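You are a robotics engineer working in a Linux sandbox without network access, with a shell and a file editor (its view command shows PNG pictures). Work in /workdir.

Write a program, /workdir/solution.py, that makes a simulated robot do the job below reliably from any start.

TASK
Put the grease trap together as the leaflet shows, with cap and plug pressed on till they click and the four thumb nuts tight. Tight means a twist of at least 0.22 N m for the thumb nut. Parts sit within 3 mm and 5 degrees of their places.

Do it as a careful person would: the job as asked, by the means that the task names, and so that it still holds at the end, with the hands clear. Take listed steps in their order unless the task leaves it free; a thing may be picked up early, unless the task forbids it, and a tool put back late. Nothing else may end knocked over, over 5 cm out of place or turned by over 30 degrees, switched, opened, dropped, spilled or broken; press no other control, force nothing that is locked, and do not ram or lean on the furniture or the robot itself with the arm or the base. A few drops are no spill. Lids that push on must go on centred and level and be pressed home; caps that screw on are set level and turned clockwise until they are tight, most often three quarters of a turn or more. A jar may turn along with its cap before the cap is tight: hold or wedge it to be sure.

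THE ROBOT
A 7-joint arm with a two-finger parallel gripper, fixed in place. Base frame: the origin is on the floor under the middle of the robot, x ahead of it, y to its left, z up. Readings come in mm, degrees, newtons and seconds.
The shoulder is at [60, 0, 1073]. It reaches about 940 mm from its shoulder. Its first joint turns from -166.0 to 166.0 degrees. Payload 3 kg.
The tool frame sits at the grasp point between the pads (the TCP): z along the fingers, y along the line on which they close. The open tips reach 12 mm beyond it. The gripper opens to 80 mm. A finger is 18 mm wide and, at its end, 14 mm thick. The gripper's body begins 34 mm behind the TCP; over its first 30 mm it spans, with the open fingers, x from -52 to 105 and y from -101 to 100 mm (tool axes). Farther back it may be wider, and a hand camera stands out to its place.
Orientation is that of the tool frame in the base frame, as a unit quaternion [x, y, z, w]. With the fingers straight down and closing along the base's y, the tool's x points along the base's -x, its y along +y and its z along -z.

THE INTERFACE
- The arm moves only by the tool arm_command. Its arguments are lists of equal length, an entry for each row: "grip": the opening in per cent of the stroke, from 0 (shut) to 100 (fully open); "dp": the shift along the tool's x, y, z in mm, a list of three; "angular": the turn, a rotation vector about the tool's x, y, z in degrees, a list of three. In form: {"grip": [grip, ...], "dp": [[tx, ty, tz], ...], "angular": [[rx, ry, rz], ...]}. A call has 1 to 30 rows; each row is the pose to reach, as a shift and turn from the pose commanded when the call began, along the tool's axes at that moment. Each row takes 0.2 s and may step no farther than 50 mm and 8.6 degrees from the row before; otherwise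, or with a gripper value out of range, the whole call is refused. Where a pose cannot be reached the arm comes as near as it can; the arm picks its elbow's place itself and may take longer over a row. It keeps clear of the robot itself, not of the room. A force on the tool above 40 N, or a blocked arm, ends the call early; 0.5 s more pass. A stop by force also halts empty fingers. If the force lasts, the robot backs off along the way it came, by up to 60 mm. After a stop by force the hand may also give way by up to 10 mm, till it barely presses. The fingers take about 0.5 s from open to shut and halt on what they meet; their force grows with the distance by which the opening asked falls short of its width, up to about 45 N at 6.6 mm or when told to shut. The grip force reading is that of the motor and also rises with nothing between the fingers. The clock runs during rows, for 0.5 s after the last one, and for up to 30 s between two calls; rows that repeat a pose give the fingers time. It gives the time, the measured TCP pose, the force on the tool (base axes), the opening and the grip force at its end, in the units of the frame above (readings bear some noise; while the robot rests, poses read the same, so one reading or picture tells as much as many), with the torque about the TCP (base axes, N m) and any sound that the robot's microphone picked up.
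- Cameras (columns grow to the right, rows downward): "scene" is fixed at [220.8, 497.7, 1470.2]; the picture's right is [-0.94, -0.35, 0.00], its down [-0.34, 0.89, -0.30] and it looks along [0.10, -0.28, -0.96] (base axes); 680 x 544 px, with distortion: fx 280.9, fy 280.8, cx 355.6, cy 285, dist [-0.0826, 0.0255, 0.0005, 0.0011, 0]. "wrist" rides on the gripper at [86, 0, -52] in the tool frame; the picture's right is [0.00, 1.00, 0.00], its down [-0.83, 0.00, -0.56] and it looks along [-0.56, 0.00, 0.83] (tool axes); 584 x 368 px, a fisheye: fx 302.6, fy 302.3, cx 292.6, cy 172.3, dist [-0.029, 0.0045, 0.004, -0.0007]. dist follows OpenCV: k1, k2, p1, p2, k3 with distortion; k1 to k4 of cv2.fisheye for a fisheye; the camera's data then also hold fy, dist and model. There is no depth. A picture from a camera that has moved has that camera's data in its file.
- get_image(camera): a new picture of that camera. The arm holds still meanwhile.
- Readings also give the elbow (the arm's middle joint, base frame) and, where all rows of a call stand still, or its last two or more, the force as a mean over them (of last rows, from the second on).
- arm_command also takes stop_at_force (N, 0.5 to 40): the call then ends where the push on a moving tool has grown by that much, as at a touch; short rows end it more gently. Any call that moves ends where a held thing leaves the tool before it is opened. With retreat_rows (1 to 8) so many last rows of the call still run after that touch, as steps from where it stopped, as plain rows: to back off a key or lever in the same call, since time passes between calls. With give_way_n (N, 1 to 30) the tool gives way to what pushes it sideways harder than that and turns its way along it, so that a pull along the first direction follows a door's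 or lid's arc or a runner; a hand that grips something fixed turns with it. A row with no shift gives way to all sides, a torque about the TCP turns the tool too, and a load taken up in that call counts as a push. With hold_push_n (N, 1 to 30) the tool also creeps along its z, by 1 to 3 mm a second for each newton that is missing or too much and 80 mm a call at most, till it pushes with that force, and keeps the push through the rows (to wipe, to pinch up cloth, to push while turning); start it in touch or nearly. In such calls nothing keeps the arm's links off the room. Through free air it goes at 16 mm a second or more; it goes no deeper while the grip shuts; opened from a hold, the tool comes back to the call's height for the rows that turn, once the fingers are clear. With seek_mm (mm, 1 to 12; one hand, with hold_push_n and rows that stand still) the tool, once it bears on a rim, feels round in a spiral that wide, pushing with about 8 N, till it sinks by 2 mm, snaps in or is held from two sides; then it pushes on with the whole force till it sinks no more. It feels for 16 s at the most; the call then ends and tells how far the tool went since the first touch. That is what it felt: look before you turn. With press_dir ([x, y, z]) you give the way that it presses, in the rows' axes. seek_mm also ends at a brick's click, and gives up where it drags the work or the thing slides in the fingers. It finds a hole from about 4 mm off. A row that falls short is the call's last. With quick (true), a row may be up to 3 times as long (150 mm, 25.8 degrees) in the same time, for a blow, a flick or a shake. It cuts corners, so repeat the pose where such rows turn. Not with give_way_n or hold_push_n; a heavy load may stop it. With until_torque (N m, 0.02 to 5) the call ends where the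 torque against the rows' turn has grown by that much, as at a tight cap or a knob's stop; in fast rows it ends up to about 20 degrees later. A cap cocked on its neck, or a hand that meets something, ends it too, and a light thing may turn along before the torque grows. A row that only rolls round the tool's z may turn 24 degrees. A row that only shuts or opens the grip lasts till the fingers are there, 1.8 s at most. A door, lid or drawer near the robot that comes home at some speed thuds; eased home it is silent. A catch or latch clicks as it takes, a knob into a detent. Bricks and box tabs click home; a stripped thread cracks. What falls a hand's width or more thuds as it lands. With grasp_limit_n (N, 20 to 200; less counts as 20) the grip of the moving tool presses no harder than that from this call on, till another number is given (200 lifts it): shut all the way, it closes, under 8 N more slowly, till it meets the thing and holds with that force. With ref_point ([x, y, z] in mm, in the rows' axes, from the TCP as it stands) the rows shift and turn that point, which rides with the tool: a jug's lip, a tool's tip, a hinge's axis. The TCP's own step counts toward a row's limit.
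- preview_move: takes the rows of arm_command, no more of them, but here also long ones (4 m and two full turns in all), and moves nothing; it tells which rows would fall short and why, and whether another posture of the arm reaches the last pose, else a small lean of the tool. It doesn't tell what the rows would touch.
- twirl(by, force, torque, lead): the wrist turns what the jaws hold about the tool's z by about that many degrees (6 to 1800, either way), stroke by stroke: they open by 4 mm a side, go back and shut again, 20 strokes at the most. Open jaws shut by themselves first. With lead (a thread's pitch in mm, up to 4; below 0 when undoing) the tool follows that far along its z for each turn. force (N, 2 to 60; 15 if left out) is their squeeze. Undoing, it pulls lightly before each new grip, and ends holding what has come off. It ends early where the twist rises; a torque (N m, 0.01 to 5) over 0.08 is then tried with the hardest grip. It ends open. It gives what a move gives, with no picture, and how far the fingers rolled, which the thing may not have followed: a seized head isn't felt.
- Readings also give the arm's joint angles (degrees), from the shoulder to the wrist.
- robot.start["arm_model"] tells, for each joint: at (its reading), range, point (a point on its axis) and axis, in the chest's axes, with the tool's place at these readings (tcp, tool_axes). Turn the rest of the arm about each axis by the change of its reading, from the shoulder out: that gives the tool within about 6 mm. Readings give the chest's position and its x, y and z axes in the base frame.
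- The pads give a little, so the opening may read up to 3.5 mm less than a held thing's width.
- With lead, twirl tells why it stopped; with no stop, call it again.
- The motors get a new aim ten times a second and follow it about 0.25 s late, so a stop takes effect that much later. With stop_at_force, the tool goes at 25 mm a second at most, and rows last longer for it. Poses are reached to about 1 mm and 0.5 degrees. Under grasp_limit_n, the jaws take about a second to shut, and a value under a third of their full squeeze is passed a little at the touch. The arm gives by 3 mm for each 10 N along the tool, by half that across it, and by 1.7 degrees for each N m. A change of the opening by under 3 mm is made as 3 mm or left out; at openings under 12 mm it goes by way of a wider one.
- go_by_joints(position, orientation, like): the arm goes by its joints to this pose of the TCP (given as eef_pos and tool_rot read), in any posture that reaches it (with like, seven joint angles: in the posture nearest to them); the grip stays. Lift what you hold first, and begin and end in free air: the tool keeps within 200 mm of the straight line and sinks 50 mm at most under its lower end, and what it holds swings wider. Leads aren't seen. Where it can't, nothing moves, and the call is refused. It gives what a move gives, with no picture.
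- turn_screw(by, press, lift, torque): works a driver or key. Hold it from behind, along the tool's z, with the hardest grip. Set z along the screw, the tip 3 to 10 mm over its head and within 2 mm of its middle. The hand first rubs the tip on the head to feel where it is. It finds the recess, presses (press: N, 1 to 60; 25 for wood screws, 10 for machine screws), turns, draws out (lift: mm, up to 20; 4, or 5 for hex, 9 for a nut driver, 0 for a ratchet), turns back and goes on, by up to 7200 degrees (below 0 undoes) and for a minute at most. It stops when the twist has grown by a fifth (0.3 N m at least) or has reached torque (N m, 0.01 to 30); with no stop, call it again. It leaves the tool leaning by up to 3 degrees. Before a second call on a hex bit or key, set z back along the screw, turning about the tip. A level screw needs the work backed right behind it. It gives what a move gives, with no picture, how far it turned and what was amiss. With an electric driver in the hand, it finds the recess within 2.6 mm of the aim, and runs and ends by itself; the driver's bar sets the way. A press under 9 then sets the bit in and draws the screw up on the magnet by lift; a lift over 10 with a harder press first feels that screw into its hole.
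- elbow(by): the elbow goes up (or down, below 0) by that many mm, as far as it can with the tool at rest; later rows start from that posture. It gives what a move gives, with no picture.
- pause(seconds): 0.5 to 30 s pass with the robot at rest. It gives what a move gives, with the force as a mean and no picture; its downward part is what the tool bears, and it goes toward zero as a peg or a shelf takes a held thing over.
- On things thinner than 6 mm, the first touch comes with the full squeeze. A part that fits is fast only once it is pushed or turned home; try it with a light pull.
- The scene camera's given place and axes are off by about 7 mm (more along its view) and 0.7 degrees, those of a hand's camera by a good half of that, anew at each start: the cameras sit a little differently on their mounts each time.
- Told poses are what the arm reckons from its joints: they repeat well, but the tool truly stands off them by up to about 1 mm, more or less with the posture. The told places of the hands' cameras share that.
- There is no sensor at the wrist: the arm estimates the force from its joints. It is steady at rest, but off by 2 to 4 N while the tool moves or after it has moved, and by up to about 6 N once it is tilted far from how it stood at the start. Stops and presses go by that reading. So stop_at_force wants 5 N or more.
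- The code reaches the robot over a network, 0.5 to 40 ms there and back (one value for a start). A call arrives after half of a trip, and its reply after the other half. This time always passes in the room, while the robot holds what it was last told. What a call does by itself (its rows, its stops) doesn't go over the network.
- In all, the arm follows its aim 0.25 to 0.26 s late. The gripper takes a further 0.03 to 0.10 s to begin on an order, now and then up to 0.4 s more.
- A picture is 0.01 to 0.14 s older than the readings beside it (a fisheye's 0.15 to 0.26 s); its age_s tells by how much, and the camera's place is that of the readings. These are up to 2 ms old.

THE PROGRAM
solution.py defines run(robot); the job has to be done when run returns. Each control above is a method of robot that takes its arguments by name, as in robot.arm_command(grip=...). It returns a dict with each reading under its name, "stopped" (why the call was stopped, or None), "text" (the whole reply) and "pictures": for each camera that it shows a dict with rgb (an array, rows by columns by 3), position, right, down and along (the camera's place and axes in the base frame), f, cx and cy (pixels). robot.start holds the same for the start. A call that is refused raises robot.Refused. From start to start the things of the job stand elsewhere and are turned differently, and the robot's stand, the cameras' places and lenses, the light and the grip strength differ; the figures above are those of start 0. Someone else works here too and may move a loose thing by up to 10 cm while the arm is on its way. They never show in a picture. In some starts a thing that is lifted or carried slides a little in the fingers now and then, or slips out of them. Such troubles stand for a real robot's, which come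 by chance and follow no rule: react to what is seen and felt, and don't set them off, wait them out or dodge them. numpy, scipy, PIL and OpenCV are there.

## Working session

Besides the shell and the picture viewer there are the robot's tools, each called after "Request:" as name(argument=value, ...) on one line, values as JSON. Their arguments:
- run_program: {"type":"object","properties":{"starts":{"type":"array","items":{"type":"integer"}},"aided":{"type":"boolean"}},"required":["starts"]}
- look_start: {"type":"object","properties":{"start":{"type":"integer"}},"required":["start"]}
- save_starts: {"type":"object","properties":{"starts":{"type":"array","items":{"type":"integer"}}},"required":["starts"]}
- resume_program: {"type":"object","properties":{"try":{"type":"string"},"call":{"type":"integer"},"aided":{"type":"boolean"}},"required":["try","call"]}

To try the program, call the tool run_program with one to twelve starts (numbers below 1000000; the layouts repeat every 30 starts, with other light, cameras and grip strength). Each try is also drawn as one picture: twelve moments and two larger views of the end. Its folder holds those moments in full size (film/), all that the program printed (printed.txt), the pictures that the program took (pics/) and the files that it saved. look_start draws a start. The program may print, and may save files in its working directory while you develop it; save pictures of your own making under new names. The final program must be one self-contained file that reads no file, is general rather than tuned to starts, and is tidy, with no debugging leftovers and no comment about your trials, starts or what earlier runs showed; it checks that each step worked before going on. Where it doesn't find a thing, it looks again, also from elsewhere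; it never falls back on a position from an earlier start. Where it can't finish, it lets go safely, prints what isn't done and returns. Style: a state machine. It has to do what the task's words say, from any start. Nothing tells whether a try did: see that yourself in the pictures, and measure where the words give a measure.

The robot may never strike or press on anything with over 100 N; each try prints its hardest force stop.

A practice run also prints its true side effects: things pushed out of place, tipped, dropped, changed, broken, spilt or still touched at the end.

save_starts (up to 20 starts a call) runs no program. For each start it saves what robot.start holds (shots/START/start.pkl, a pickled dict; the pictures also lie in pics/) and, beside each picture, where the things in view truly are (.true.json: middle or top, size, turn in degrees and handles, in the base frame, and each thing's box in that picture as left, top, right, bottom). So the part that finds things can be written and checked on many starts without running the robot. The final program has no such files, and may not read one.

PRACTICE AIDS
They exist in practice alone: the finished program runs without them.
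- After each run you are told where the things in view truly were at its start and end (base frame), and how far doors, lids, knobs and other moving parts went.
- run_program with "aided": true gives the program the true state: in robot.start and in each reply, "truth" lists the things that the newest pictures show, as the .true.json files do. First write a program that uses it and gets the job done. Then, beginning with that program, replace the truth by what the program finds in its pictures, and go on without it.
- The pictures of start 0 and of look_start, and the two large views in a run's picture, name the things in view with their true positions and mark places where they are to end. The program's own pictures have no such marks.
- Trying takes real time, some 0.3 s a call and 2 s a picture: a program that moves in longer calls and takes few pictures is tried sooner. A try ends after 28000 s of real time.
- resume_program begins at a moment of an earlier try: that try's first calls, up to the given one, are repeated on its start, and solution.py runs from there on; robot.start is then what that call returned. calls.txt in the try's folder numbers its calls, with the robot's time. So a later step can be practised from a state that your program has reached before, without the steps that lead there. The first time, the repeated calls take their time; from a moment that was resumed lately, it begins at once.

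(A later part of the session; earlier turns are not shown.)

View /workdir/tmp/m0.png

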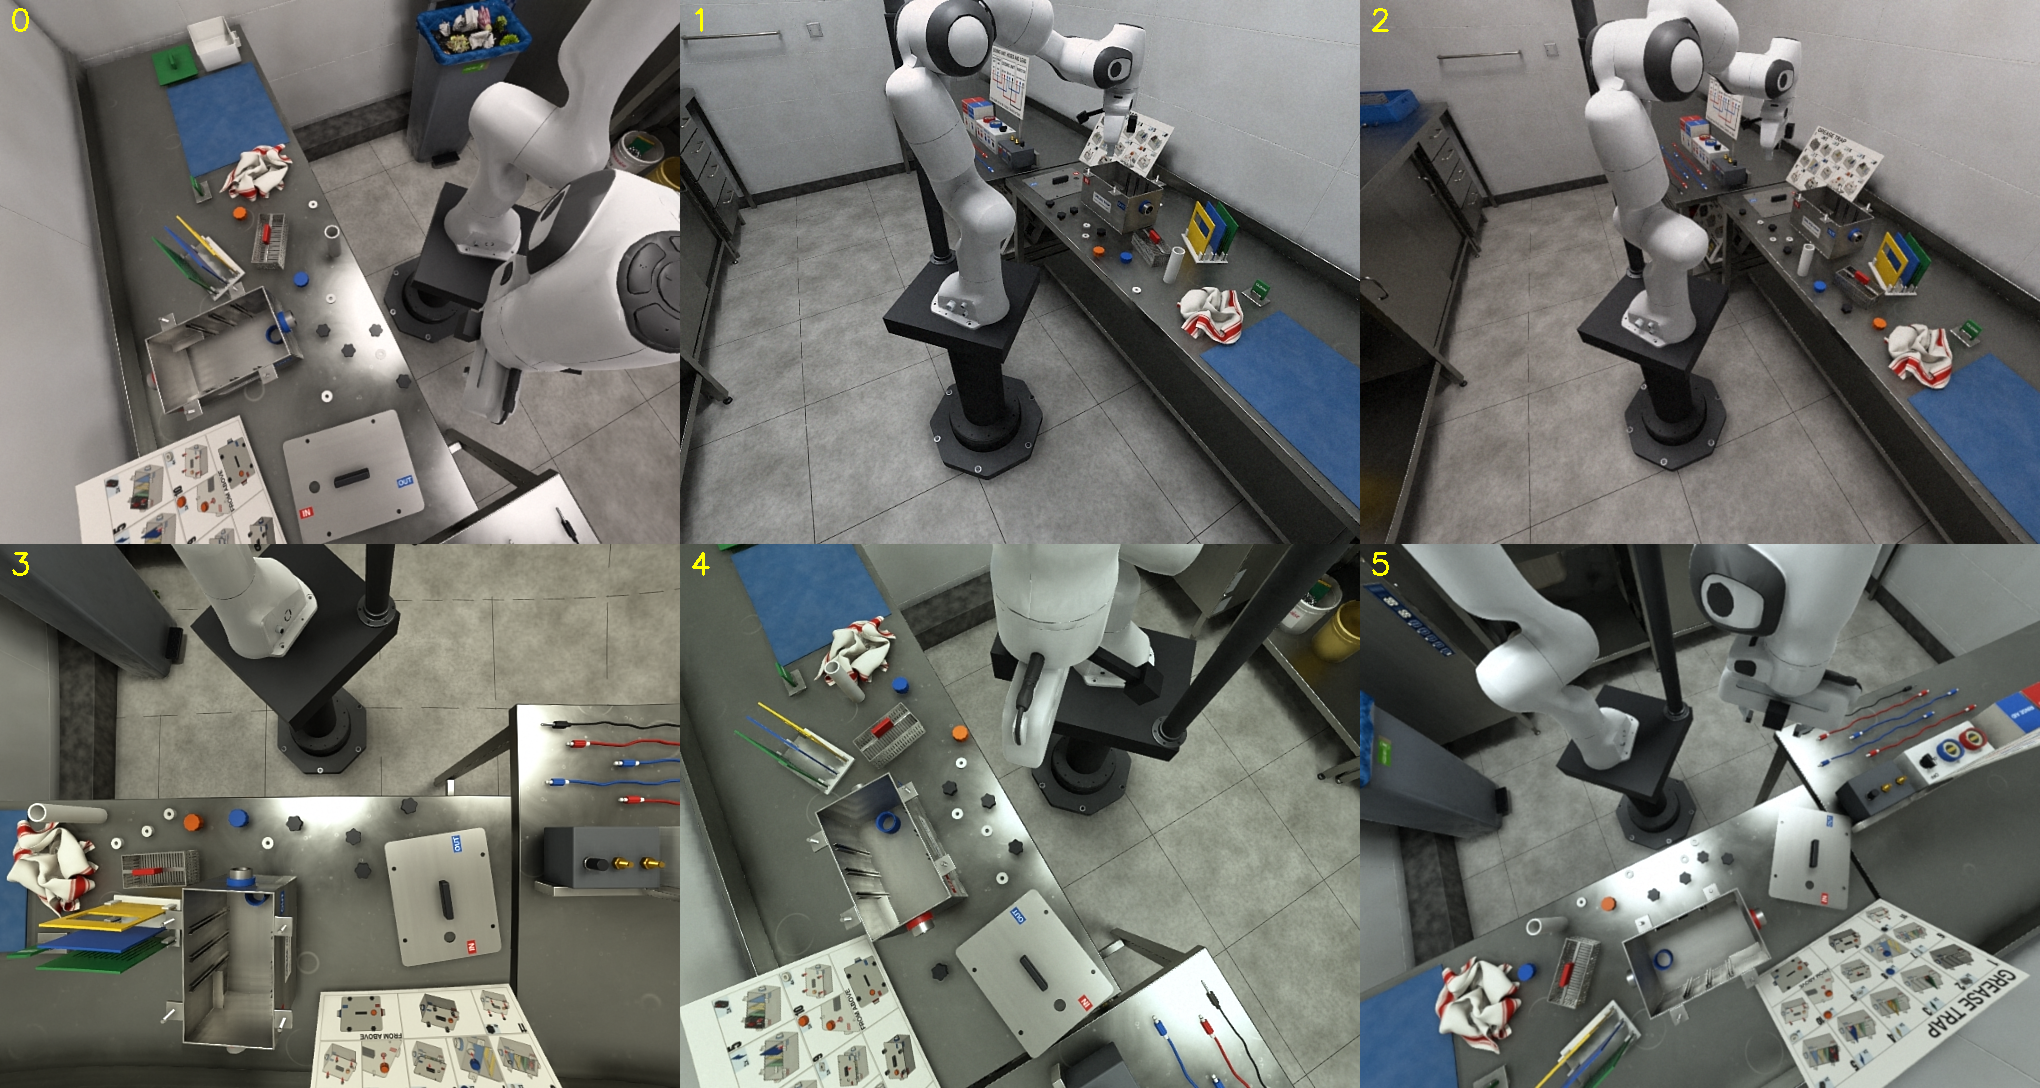

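View /workdir/tmp/m6.png

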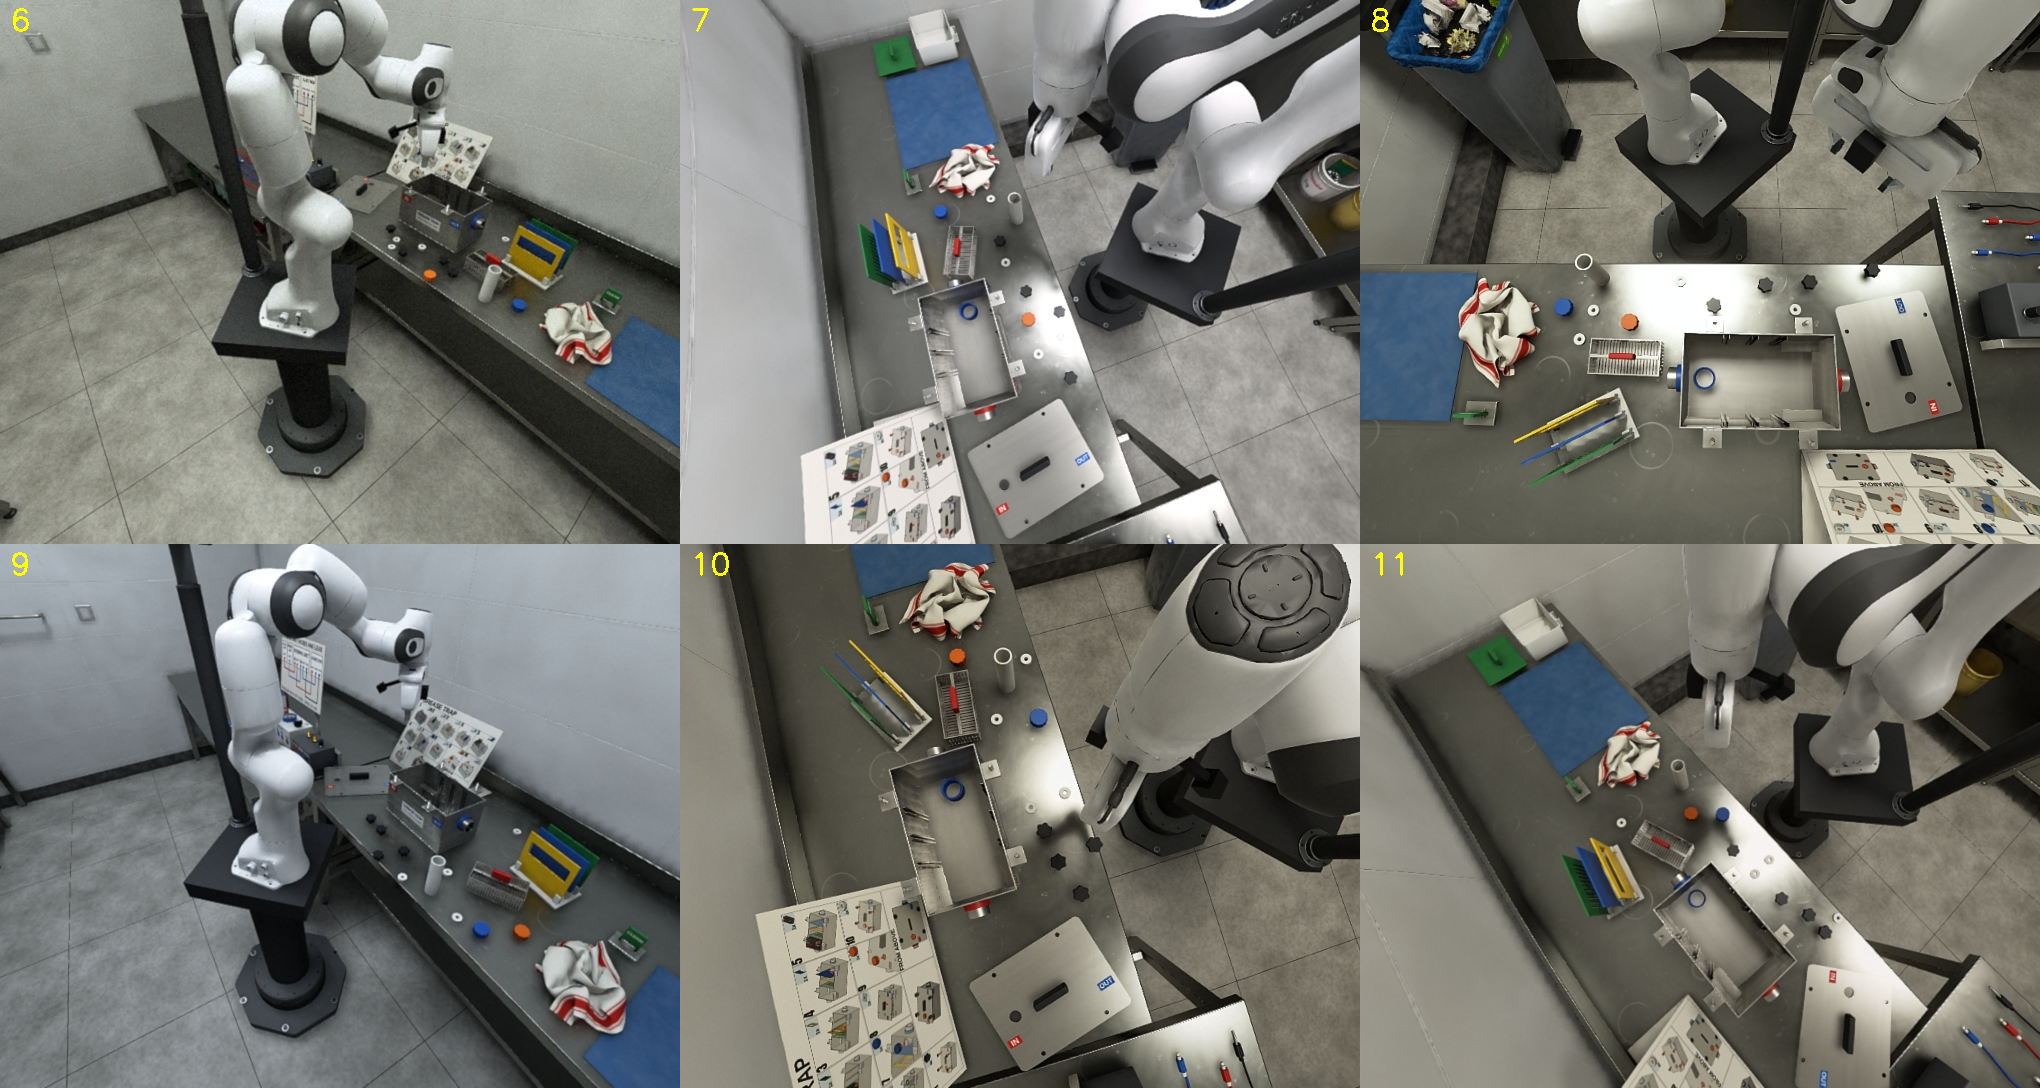

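```bash
cd /workdir; python3 -c "
import cv2, numpy as np, json, pickle
tiles=[]
for i in range(30):
    d={}
    for c in ['scene','wrist']:
        for t in json.load(open(f'shots/{i}/pics/000_{c}.true.json'))['things']:
            d[(t['name'],tuple(t['centre']))]=t
    im=np.full((330,330,3),255,np.uint8)
    f=lambda x,y:(int((x+200)*0.28),int(330-(y+100)*0.28))
    col={'grease trap':(0,0,0),'trap lid':(128,128,128),'weir plate':(0,200,255),'scum plate':(255,0,0),'screen plate':(0,160,0),'strainer basket':(0,0,255),'dip pipe':(200,0,200),'nylon washer':(200,200,0),'thumb nut':(0,0,0),'pipe cap':(255,0,0),'sampling plug':(0,128,255)}
    s=pickle.load(open(f'shots/{i}/start.pkl','rb'))
    g=lambda n:[t for t in d.values() if t['name']==n]
    print(i, *[(n[:6],[int(v) for v in g(n)[0]['centre'][:2]],int(g(n)[0]['yaw']),int(np.hypot(g(n)[0]['centre'][0]-60,g(n)[0]['centre'][1]))) for n in ['grease trap','trap lid','screen plate','strainer basket'] if g(n)], set(t['foot_top_z'][0] for t in d.values()), set(t['tilt'] for t in d.values()))
    for t in d.values():
        x,y,_=t['centre'];a=np.radians(t['yaw']);w,h,_=t['size']
        R=np.array([[np.cos(a),-np.sin(a)],[np.sin(a),np.cos(a)]])
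        P=[R@np.array([sx*w/2,sy*h/2])+[x,y] for sx,sy in [(1,1),(1,-1),(-1,-1),(-1,1)]]
        cv2.polylines(im,[np.array([f(*p) for p in P])],True,col.get(t['name'],(0,0,0)),1)
        if w>60: cv2.line(im,f(x,y),f(*(R@[w/2,0]+[x,y])),col[t['name']],1)
    cv2.circle(im,f(60,0),4,(0,0,0),-1);cv2.circle(im,f(60,0),int(800*.28),(200,200,200),1);cv2.circle(im,f(*s['eef_pos'][:2]),3,(0,0,255),-1)
    cv2.putText(im,str(i),(5,20),0,.6,(0,0,0),1);cv2.rectangle(im,(0,0),(329,329),(0,0,0))
    tiles.append(im)
cv2.imwrite('tmp/lay.png',np.vstack([np.hstack(tiles[k:k+6]) for k in range(0,30,6)]))
"
```

```text
0 ('grease', [511, 556], -133, 715) ('trap l', [154, 715], -143, 721) ('screen', [717, 416], -22, 777) ('strain', [568, 256], -161, 568) {740.0, 748.0} {0}
1 ('grease', [354, 636], -45, 700) ('trap l', [80, 815], -133, 815) ('screen', [718, 501], -73, 827) ('strain', [501, 409], 32, 601) {740.0, 748.0} {0}
2 ('grease', [424, 636], -45, 732) ('trap l', [184, 848], -137, 857) ('screen', [721, 481], -68, 817) ('strain', [570, 350], 53, 618) {740.0, 748.0} {0}
3 ('grease', [546, 510], -136, 704) ('trap l', [197, 735], -126, 747) ('screen', [752, 322], -48, 763) ('strain', [594, 249], 48, 589) {740.0, 748.0} {0}
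4 ('grease', [352, 644], -45, 707) ('trap l', [19, 797], -37, 798) ('screen', [681, 507], -16, 801) ('strain', [495, 370], 148, 571) {740.0, 748.0} {0}
5 ('grease', [504, 494], -46, 664) ('trap l', [182, 725], -172, 735) ('screen', [827, 379], -27, 855) ('strain', [672, 220], 97, 650) {740.0, 748.0} {0}
6 ('grease', [460, 460], -45, 609) ('trap l', [150, 703], -116, 708) ('screen', [776, 273], -49, 766) ('strain', [593, 203], 41, 570) {740.0, 748.0} {0}
7 ('grease', [371, 558], -46, 638) ('trap l', [104, 756], -124, 757) ('screen', [721, 473], -44, 812) ('strain', [544, 347], 25, 595) {740.0, 748.0} {0}
8 ('grease', [358, 563], -46, 637) ('trap l', [93, 768], -124, 768) ('screen', [681, 439], -18, 760) ('strain', [513, 346], 44, 570) {740.0, 748.0} {0}
9 ('grease', [462, 303], -47, 503) ('trap l', [175, 520], 18, 532) ('screen', [837, 129], -52, 787) ('strain', [659, 36], 69, 600) {740.0, 748.0} {0}
10 ('grease', [549, 516], -45, 710) ('trap l', [229, 731], -119, 750) ('screen', [858, 389], -17, 887) ('strain', [700, 281], 39, 698) {740.0, 748.0} {0}
11 ('grease', [368, 559], -45, 638) ('trap l', [44, 778], 84, 778) ('screen', [703, 485], -54, 805) ('strain', [541, 357], 67, 599) {740.0, 748.0} {0}
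12 ('grease', [517, 453], -50, 643) ('trap l', [257, 669], -138, 697) ('screen', [874, 334], -40, 879) ('strain', [754, 221], 39, 728) {740.0, 748.0} {0}
13 ('grease', [559, 326], -89, 596) ('trap l', [459, 713], -13, 817) ('screen', [611, 17], -88, 551) ('strain', [442, 55], -1, 385) {740.0, 748.0} {0}
14 ('grease', [400, 585], -43, 676) ('trap l', [132, 778], -42, 781) ('screen', [678, 441], -61, 759) ('strain', [558, 326], 45, 595) {740.0, 748.0} {0}
15 ('grease', [495, 573], -46, 719) ('trap l', [211, 753], -134, 767) ('screen', [756, 460], -13, 834) ('strain', [649, 283], 41, 653) {740.0, 748.0} {0}
16 ('grease', [530, 460], -45, 657) ('trap l', [206, 688], -138, 703) ('screen', [819, 332], -59, 828) ('strain', [744, 123], -151, 694) {740.0, 748.0} {0}
17 ('grease', [437, 478], -46, 608) ('trap l', [75, 720], 49, 720) ('screen', [772, 338], -68, 788) ('strain', [645, 173], 33, 610) {740.0, 748.0} {0}
18 ('grease', [431, 572], -46, 681) ('trap l', [126, 787], -73, 789) ('screen', [763, 496], -34, 860) ('strain', [547, 310], 52, 577) {740.0, 748.0} {0}
19 ('grease', [256, 646], -45, 675) ('trap l', [10, 836], 50, 837) ('screen', [553, 457], -48, 672) ('strain', [415, 339], 50, 490) {740.0, 748.0} {0}
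20 ('grease', [500, 563], -45, 714) ('trap l', [175, 822], -134, 830) ('screen', [787, 414], -75, 836) ('strain', [644, 271], 41, 643) {740.0, 748.0} {0}
21 ('grease', [354, 566], -45, 637) ('trap l', [37, 781], -46, 781) ('screen', [665, 477], -15, 770) ('strain', [516, 359], 39, 580) {740.0, 748.0} {0}
22 ('grease', [410, 581], -45, 678) ('trap l', [111, 770], -139, 771) ('screen', [674, 410], -45, 738) ('strain', [569, 295], 45, 588) {740.0, 748.0} {0}
23 ('grease', [484, 289], -46, 513) ('trap l', [193, 521], -16, 537) ('screen', [807, 143], -35, 760) ('strain', [620, -1], 41, 560) {740.0, 748.0} {0}
24 ('grease', [460, 460], -45, 609) ('trap l', [196, 630], -127, 644) ('screen', [748, 285], -47, 744) ('strain', [576, 188], 44, 549) {740.0, 748.0} {0}
25 ('grease', [626, 454], -130, 725) ('trap l', [232, 639], 121, 661) ('screen', [845, 299], -22, 840) ('strain', [676, 177], 55, 640) {740.0, 748.0} {0}
26 ('grease', [372, 541], -47, 624) ('trap l', [60, 689], 47, 689) ('screen', [631, 403], -35, 698) ('strain', [516, 265], 44, 527) {740.0, 748.0} {0}
27 ('grease', [389, 601], -45, 685) ('trap l', [61, 834], 137, 834) ('screen', [709, 488], -69, 812) ('strain', [512, 325], 57, 556) {740.0, 748.0} {0}
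28 ('grease', [360, 624], -44, 692) ('trap l', [55, 843], 2, 843) ('screen', [714, 528], -38, 840) ('strain', [501, 383], 54, 584) {740.0, 748.0} {0}
29 ('grease', [707, 103], -90, 655) ('trap l', [634, 490], -11, 754) ('screen', [809, -163], -91, 766) ('strain', [607, -204], -17, 583) {740.0, 748.0} {0}
```

View /workdir/tmp/lay.png

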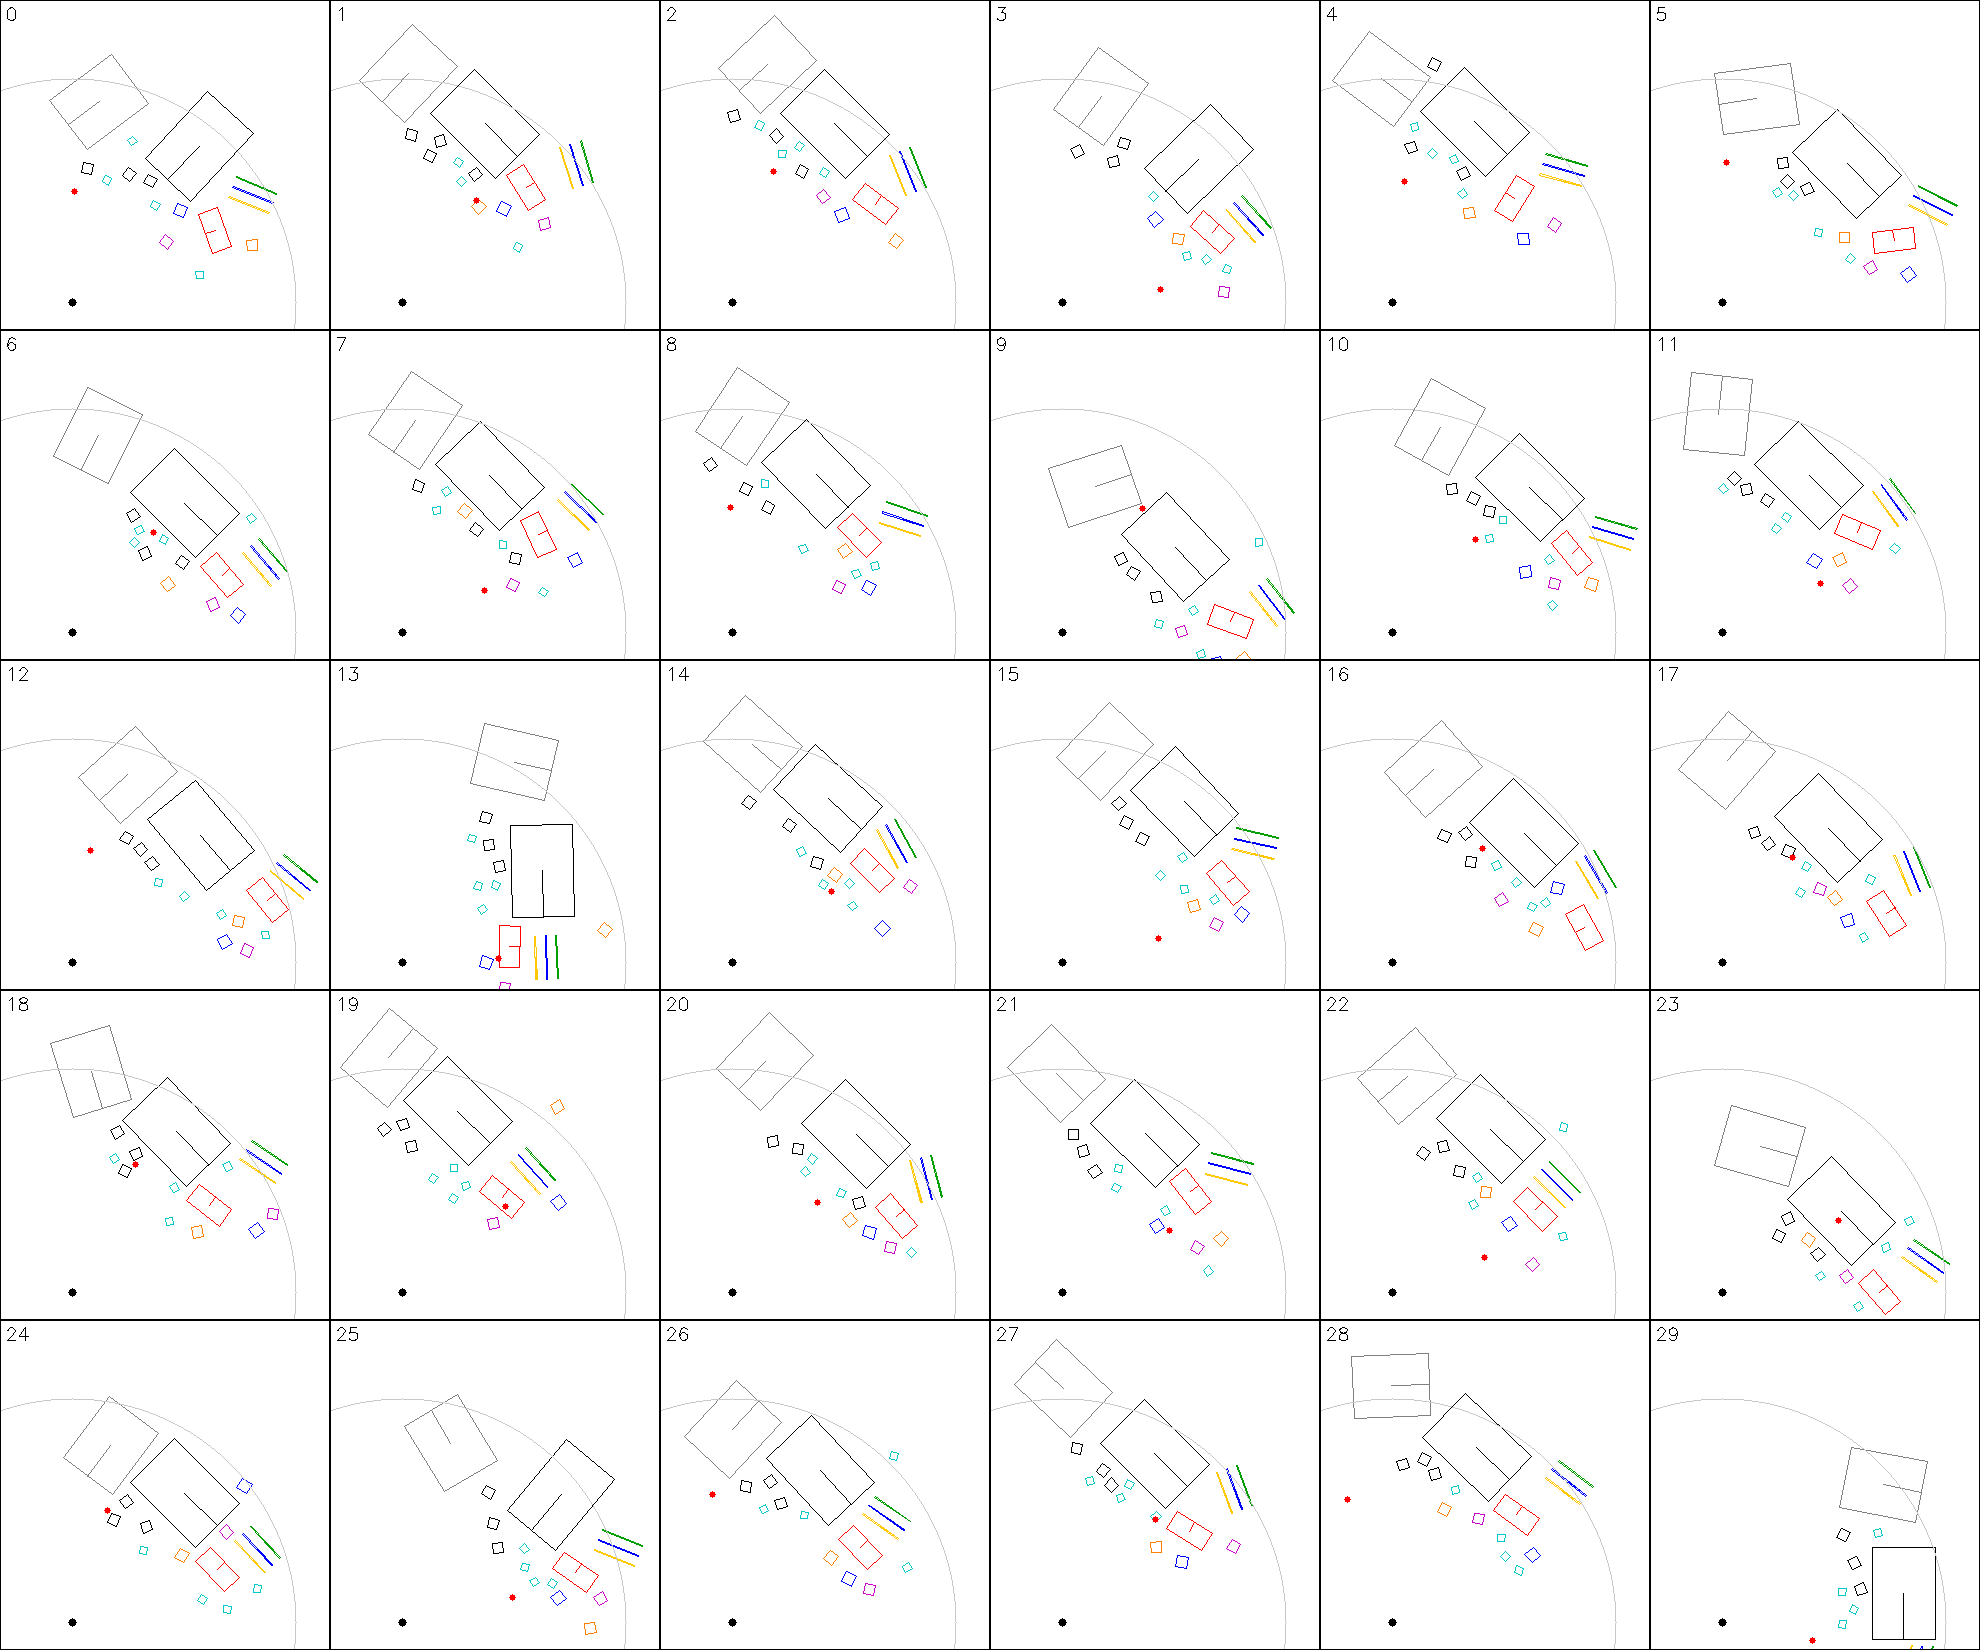

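```bash
cd /workdir; mkdir -p dev; cat > dev/xlib.py <<'EOF'
import numpy as np, cv2, time, pickle
from scipy.spatial.transform import Rotation as Rot
np.set_printoptions(precision=2,suppress=True,linewidth=160)
def unit(v): v=np.asarray(v,float); return v/np.linalg.norm(v)
def Rz(a): return Rot.from_euler('z',a,degrees=True).as_matrix()
DOWN=np.diag([-1.,1,-1])
CAMP=np.array([86.,0,-52])
CAMR=np.array([[0,1,0],[-0.8271,0,-0.5621],[-0.5621,0,0.8271]]).T
def tool(yaw,pitch=0,roll=0):
    # yaw: direction the camera looks to; pitch>0 fingers swing outward (along yaw)
    return Rz(yaw)@Rot.from_euler('y',-pitch,degrees=True).as_matrix()@Rot.from_euler('x',roll,degrees=True).as_matrix()@DOWN
def campose(c,target,yaw=None):
    c=np.array(c,float);d=unit(np.array(target,float)-c)
    if yaw is None: yaw=np.degrees(np.arctan2(d[1],d[0]))
    r=Rz(yaw)@[0,1,0]; r=unit(r-d*(r@d)); dn=np.cross(d,r)
    R=np.column_stack([r,dn,d])@CAMR.T
    u,_,v=np.linalg.svd(R);R=u@v
    return c-R@CAMP,R
class Arm:
    def __init__(s,robot):
        s.r=robot; s.upd(robot.start); s.cp=s.p.copy(); s.cR=s.R.copy(); s.g=100.; s.n=0
    def upd(s,o):
        s.o=o; s.p=np.array(o['eef_pos'],float); s.R=Rot.from_quat(o['tool_rot']).as_matrix(); s.q=np.array(o['joint angles'])
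    def rows(s,poses,grips=None,**kw):
        dp=[(s.cR.T@(p-s.cp)).tolist() for p,R in poses]
        an=[Rot.from_matrix(s.cR.T@R).as_rotvec(degrees=True).tolist() for p,R in poses]
        o=s.r.arm_command(grip=grips or [s.g]*len(dp),dp=dp,angular=an,**kw); s.upd(o)
        if o['stopped']: s.cp=s.p.copy(); s.cR=s.R.copy(); print('STOP',o['stopped'])
        else: s.cp,s.cR=np.array(poses[-1][0],float),poses[-1][1]
        return o
    def move(s,p,R=None,step=40,astep=7,**kw):
        p=np.array(p,float); R=s.cR if R is None else R
        rv=Rot.from_matrix(s.cR.T@R).as_rotvec(); p0,R0=s.cp.copy(),s.cR.copy()
        n=int(max(1,np.ceil(np.linalg.norm(p-p0)/step),np.ceil(np.degrees(np.linalg.norm(rv))/astep)))
        ps=[(p0+(p-p0)*k/n,R0@Rot.from_rotvec(rv*k/n).as_matrix()) for k in range(1,n+1)]
        for i in range(0,n,24):
            o=s.rows(ps[i:i+24],**kw)
            if o['stopped']: break
        return o
    def grip(s,mm,n=1,**kw):
        s.g=float(np.clip(mm/0.8,0,100)); return s.rows([(s.cp,s.cR)]*n,**kw)
    def shot(s,name,cam='wrist'):
        o=s.r.get_image(camera=cam); pic=o['pictures'][cam]
        pickle.dump(dict(pic=pic,p=o['eef_pos'],quat=o['tool_rot'],q=o['joint angles'],opening=o['opening'],truth=o.get('truth')),open(f'{name}.pkl','wb'))
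        print('shot',name,'tcp',o['eef_pos'],'cmd',s.cp,'q',o['joint angles'],'t',o['time_s']); return o
EOF
cat > dev/x1.py <<'EOF'
def run(robot):
    a=Arm(robot)
    print(robot.start.keys())
    o=a.move([200,450,1150],tool(60)); print(o['text'], o.keys(), o['pictures'].keys())
    o=a.move(*campose([300,500,1200],[450,900,900])); print(o['text'])
    o=a.shot('l0'); print(o['text'])
    a.shot('s0','scene')
    o=a.move(*campose([330,680,1120],[450,900,900])); print(o['text'])
    a.shot('l1')
    a.move(*campose([400,450,1150],[511,556,850],47)); a.shot('t0')
    a.move(*campose([500,546,1130],[511,556,850],47)); a.shot('t1')
    a.move(*campose([520,250,1100],[680,350,800])); a.shot('p0')
    a.move(*campose([330,200,1000],[450,280,740])); a.shot('p1')
EOF
cat dev/xlib.py dev/x1.py > solution.py
```

```text
(no output)
```

Request:
run_program(starts=[0], aided=true)

```text
start 0: the program crashed; ended at 5 s after 3 calls; force stops 0; side effects: none; picture: runs/004_start0/film.png
truly, at the start (base frame, mm): grease trap middle [511.0, 556.0, 828.0], turned -133.0 degrees; screen plate middle [717.0, 416.0, 817.0], turned -22.0 degrees; weir plate middle [689.0, 345.0, 817.0], turned -22.0 degrees; scum plate middle [703.0, 381.0, 817.0], turned -22.0 degrees; strainer basket middle [568.0, 256.0, 779.0], turned -161.0 degrees; dip pipe middle [394.0, 214.0, 799.0], turned -39.0 degrees; trap lid middle [154.0, 715.0, 756.0], turned -143.0 degrees; nylon washer middle [272.0, 575.0, 744.0], turned 125.0 degrees; nylon washer middle [354.0, 346.0, 744.0], turned 147.0 degrees; nylon washer middle [183.0, 435.0, 744.0], turned 64.0 degrees; nylon washer middle [513.0, 96.0, 744.0], turned -177.0 degrees; pipe cap middle [445.0, 327.0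, 753.0], turned 159.0 degrees; sampling plug middle [701.0, 203.0, 752.0], turned 93.0 degrees; thumb nut middle [112.0, 477.0, 753.0], turned 78.0 degrees; thumb nut middle [261.0, 456.0, 753.0], turned 142.0 degrees; thumb nut middle [338.0, 432.0, 753.0], turned -30.0 degrees
truly, at the end (base frame, mm): grease trap middle [511.0, 556.0, 828.0], turned -133.0 degrees; screen plate middle [717.0, 416.0, 817.0], turned -22.0 degrees; weir plate middle [689.0, 345.0, 817.0], turned -22.0 degrees; scum plate middle [703.0, 381.0, 817.0], turned -22.0 degrees; strainer basket middle [568.0, 256.0, 779.0], turned -161.0 degrees; trap lid middle [154.0, 715.0, 756.0], turned -143.0 degrees; nylon washer middle [272.0, 575.0, 744.0], turned 125.0 degrees; thumb nut middle [112.0, 477.0, 753.0], turned 78.0 degrees; thumb nut middle [261.0, 456.0, 753.0], turned 142.0 degrees; thumb nut middle [338.0, 432.0, 753.0], turned -30.0 degrees
dict_keys(['stopped', 'text', 'time_s', 'eef_pos', 'tool_rot', 'ft_force', 'wrist_torque', 'opening', 'grasp_force', 'joint angles', 'elbow', 'chest position', 'chest axes', 'truth', 'pictures', 'arm_model'])
time_s: 2.3
eef_pos: [200.1, 449.5, 1150.3]
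tool_rot: [-0.503, 0.864, 0.0, 0.001]
ft_force: [-1.2, -1.3, 1.6]
wrist_torque: [0.1, -0.19, -0.06]
opening: 79.9
grasp_force: 0.2
joint angles: [68.9, -16.1, 3.4, 124.3, 0.9, 71.6, 11.6]
elbow: [51.9, -6.1, 1398.9]
joints allow a turn about the tool's z of: [110.0, -230.0]
chest position: [-0.1, 0.0, 1073.1]
chest axes: [[1.0, 0.0, 0.0], [0.0, 1.0, 0.0], [0.0, 0.0, 1.0]] dict_keys(['stopped', 'text', 'time_s', 'eef_pos', 'tool_rot', 'ft_force', 'wrist_torque', 'opening', 'grasp_force', 'joint angles', 'elbow', "joints allow a turn about the tool's z of", 'chest position', 'chest axes', 'truth', 'pictures']) dict_keys([])
time_s: 4.6
eef_pos: [334.1, 592.2, 1181.8]
tool_rot: [-0.56, 0.809, 0.103, 0.147]
ft_force: [-0.9, 0.1, 1.1]
wrist_torque: [-0.24, -0.22, -0.26]
opening: 79.9
grasp_force: 0.0
joint angles: [64.4, 4.4, 0.4, 103.2, 2.1, 51.8, -5.6]
elbow: [104.8, 95.9, 1382.1]
joints allow a turn about the tool's z of: [120.0, -200.0]
chest position: [-0.1, 0.0, 1073.1]
chest axes: [[1.0, 0.0, 0.0], [0.0, 1.0, 0.0], [0.0, 0.0, 1.0]]
Traceback (most recent call last):
  File "solution.py", line 51, in run
    o=a.shot('l0'); print(o['text'])
  File "solution.py", line 44, in shot
    pickle.dump(dict(pic=pic,p=o['eef_pos'],quat=o['tool_rot'],q=o['joint angles'],opening=o['opening'],truth=o.get('truth')),open(f'{name}.pkl','wb'))
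                               ~^^^^^^^^^^^
KeyError: 'eef_pos'
```

```bash
cd /workdir; python3 - <<'EOF'
s=open('dev/xlib.py').read()
s=s.replace("o=s.r.get_image(camera=cam); pic=o['pictures'][cam]\n","o2=s.r.get_image(camera=cam); pic=o2['pictures'][cam]; o=s.o\n").replace("truth=o.get('truth')","truth=o2.get('truth')").replace("o['time_s']); return o","o['time_s']); return o2")
open('dev/xlib.py','w').write(s)
EOF
cat dev/xlib.py dev/x1.py > solution.py
```

```text
(no output)
```

Request:
run_program(starts=[0], aided=true)

```text
start 0: the program ran to its end; ended at 16 s after 14 calls; force stops 0; side effects: none; picture: runs/005_start0/film.png
truly, at the start (base frame, mm): grease trap middle [511.0, 556.0, 828.0], turned -133.0 degrees; screen plate middle [717.0, 416.0, 817.0], turned -22.0 degrees; weir plate middle [689.0, 345.0, 817.0], turned -22.0 degrees; scum plate middle [703.0, 381.0, 817.0], turned -22.0 degrees; strainer basket middle [568.0, 256.0, 779.0], turned -161.0 degrees; dip pipe middle [394.0, 214.0, 799.0], turned -39.0 degrees; trap lid middle [154.0, 715.0, 756.0], turned -143.0 degrees; nylon washer middle [272.0, 575.0, 744.0], turned 125.0 degrees; nylon washer middle [354.0, 346.0, 744.0], turned 147.0 degrees; nylon washer middle [183.0, 435.0, 744.0], turned 64.0 degrees; nylon washer middle [513.0, 96.0, 744.0], turned -177.0 degrees; pipe cap middle [445.0, 327.0, 753.0], turned 159.0 degrees; sampling plug middle [701.0, 203.0, 752.0], turned 93.0 degrees; thumb nut middle [112.0, 477.0, 753.0], turned 78.0 degrees; thumb nut middle [261.0, 456.0, 753.0], turned 142.0 degrees; thumb nut middle [338.0, 432.0, 753.0], turned -30.0 degrees
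truly, at the end (base frame, mm): grease trap middle [511.0, 556.0, 828.0], turned -133.0 degrees; screen plate middle [717.0, 416.0, 817.0], turned -22.0 degrees; weir plate middle [689.0, 345.0, 817.0], turned -22.0 degrees; scum plate middle [703.0, 381.0, 817.0], turned -22.0 degrees; strainer basket middle [568.0, 256.0, 779.0], turned -161.0 degrees; dip pipe middle [394.0, 214.0, 799.0], turned -39.0 degrees; trap lid middle [154.0, 715.0, 756.0], turned -143.0 degrees; nylon washer middle [272.0, 575.0, 744.0], turned 125.0 degrees; nylon washer middle [354.0, 346.0, 744.0], turned 147.0 degrees; nylon washer middle [183.0, 435.0, 744.0], turned 64.0 degrees; nylon washer middle [513.0, 96.0, 744.0], turned -177.0 degrees; pipe cap middle [445.0, 327.0, 753.0], turned 159.0 degrees; sampling plug middle [701.0, 203.0, 752.0], turned 93.0 degrees; thumb nut middle [112.0, 477.0, 753.0], turned 78.0 degrees; thumb nut middle [261.0, 456.0, 753.0], turned 142.0 degrees; thumb nut middle [338.0, 432.0, 753.0], turned -30.0 degrees
, 'eef_pos', 'tool_rot', 'ft_force', 'wrist_torque', 'opening', 'grasp_force', 'joint angles', 'elbow', 'chest position', 'chest axes', 'truth', 'pictures', 'arm_model'])
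time_s: 2.3
eef_pos: [200.1, 449.5, 1150.3]
tool_rot: [-0.503, 0.864, 0.0, 0.001]
ft_force: [-1.2, -1.3, 1.6]
wrist_torque: [0.1, -0.19, -0.06]
opening: 79.9
grasp_force: 0.2
joint angles: [68.9, -16.1, 3.4, 124.3, 0.9, 71.6, 11.6]
elbow: [51.9, -6.1, 1398.9]
joints allow a turn about the tool's z of: [110.0, -230.0]
chest position: [-0.1, 0.0, 1073.1]
chest axes: [[1.0, 0.0, 0.0], [0.0, 1.0, 0.0], [0.0, 0.0, 1.0]] dict_keys(['stopped', 'text', 'time_s', 'eef_pos', 'tool_rot', 'ft_force', 'wrist_torque', 'opening', 'grasp_force', 'joint angles', 'elbow', "joints allow a turn about the tool's z of", 'chest position', 'chest axes', 'truth', 'pictures']) dict_keys([])
time_s: 4.6
eef_pos: [334.1, 592.2, 1181.8]
tool_rot: [-0.56, 0.809, 0.103, 0.147]
ft_force: [-0.9, 0.1, 1.1]
wrist_torque: [-0.24, -0.22, -0.26]
opening: 79.9
grasp_force: 0.0
joint angles: [64.4, 4.4, 0.4, 103.2, 2.1, 51.8, -5.6]
elbow: [104.8, 95.9, 1382.1]
joints allow a turn about the tool's z of: [120.0, -200.0]
chest position: [-0.1, 0.0, 1073.1]
chest axes: [[1.0, 0.0, 0.0], [0.0, 1.0, 0.0], [0.0, 0.0, 1.0]]
shot l0 tcp [334.1, 592.2, 1181.8] cmd [ 334.7   592.54 1181.79] q [64.4, 4.4, 0.4, 103.2, 2.1, 51.8, -5.6] t 4.6
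taken
shot s0 tcp [334.1, 592.2, 1181.8] cmd [ 334.7   592.54 1181.79] q [64.4, 4.4, 0.4, 103.2, 2.1, 51.8, -5.6] t 4.6
time_s: 7.1
eef_pos: [376.4, 764.5, 1092.1]
tool_rot: [-0.508, 0.852, 0.065, 0.11]
ft_force: [-1.2, 0.1, 1.6]
wrist_torque: [0.11, -0.4, -0.12]
opening: 79.9
grasp_force: 0.1
joint angles: [68.8, 55.1, -2.4, 34.7, 0.3, 75.6, 6.0]
elbow: [174.0, 283.9, 1186.0]
joints allow a turn about the tool's z of: [110.0, -220.0]
chest position: [-0.1, 0.1, 1073.1]
chest axes: [[1.0, 0.0, 0.0], [0.0, 1.0, -0.0001], [0.0, 0.0001, 1.0]]
shot l1 tcp [376.4, 764.5, 1092.1] cmd [ 376.11  764.53 1091.22] q [68.8, 55.1, -2.4, 34.7, 0.3, 75.6, 6.0] t 7.1
shot t0 tcp [455.0, 507.0, 1086.9] cmd [ 455.54  506.02 1087.74] q [57.3, 21.1, -6.1, 86.2, 1.6, 80.1, 4.9] t 9.9
shot t1 tcp [495.8, 545.7, 1062.6] cmd [ 532.12  579.86 1040.99] q [53.5, 55.8, -7.1, 31.0, 6.1, 113.3, 3.4] t 12.1
shot p0 tcp [555.5, 261.4, 1036.2] cmd [ 591.32  294.57 1044.98] q [43.7, 0.1, -16.6, 126.4, 5.0, 44.5, -8.3] t 14.4
shot p1 tcp [378.3, 228.5, 900.0] cmd [397.36 244.9  940.44] q [49.2, -9.5, -14.8, 161.6, -1.8, 21.4, 2.5] t 16.3
```

```bash
cd /workdir; ls runs/005_start0 runs/005_start0/pics; cat runs/005_start0/calls.txt; cat > dev/show.py <<'EOF'
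import sys,pickle,cv2,numpy as np
# show.py out scale cols files...
out,sc,cols=sys.argv[1],float(sys.argv[2]),int(sys.argv[3]); ims=[]
for f in sys.argv[4:]:
    rot=f.endswith('@'); f=f.rstrip('@')
    crop=None
    if ':' in f: f,c=f.split(':'); crop=list(map(int,c.split(',')))
    im=pickle.load(open(f,'rb'))['pic']['rgb'][:,:,::-1].copy() if f.endswith('pkl') else cv2.imread(f)
    if crop: im=im[crop[1]:crop[3],crop[0]:crop[2]]
    if rot: im=im[::-1,::-1]
    im=cv2.resize(im,None,fx=sc,fy=sc,interpolation=cv2.INTER_CUBIC if sc>1 else cv2.INTER_AREA); cv2.putText(im,f.split('/')[-1][:-4],(4,16),0,.55,(0,255,255),1); ims.append(im)
H=max(i.shape[0] for i in ims);W=max(i.shape[1] for i in ims)
ims=[cv2.copyMakeBorder(i,0,H-i.shape[0],0,W-i.shape[1],0) for i in ims]
while len(ims)%cols: ims.append(np.zeros_like(ims[0]))
cv2.imwrite(out,np.vstack([np.hstack(ims[k:k+cols]) for k in range(0,len(ims),cols)]))
EOF
R=runs/005_start0; python3 dev/show.py tmp/a.png 1.6 2 $R/l0.pkl@ $R/l1.pkl@ $R/t0.pkl@ $R/t1.pkl@ $R/p0.pkl@ $R/p1.pkl@
```

```text
runs/005_start0:
calls.txt
film
film.png
l0.pkl
l1.pkl
p0.pkl
p1.pkl
pics
printed.txt
s0.pkl
solution.py
t0.pkl
t1.pkl

runs/005_start0/pics:
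000_scene.json
000_scene.png
000_wrist.json
000_wrist.png
003_wrist.json
003_wrist.png
004_scene.json
004_scene.png
006_wrist.json
006_wrist.png
009_wrist.json
009_wrist.png
011_wrist.json
011_wrist.png
013_wrist.json
013_wrist.png
016_wrist.json
016_wrist.png
1 2.3 s arm_command
2 4.6 s arm_command
3 4.6 s get_image
4 4.6 s get_image
5 7.1 s arm_command
6 7.1 s get_image
7 9.9 s arm_command
8 9.9 s get_image
9 12.1 s arm_command
10 12.1 s get_image
11 14.4 s arm_command
12 14.4 s get_image
13 16.3 s arm_command
14 16.3 s get_image
```

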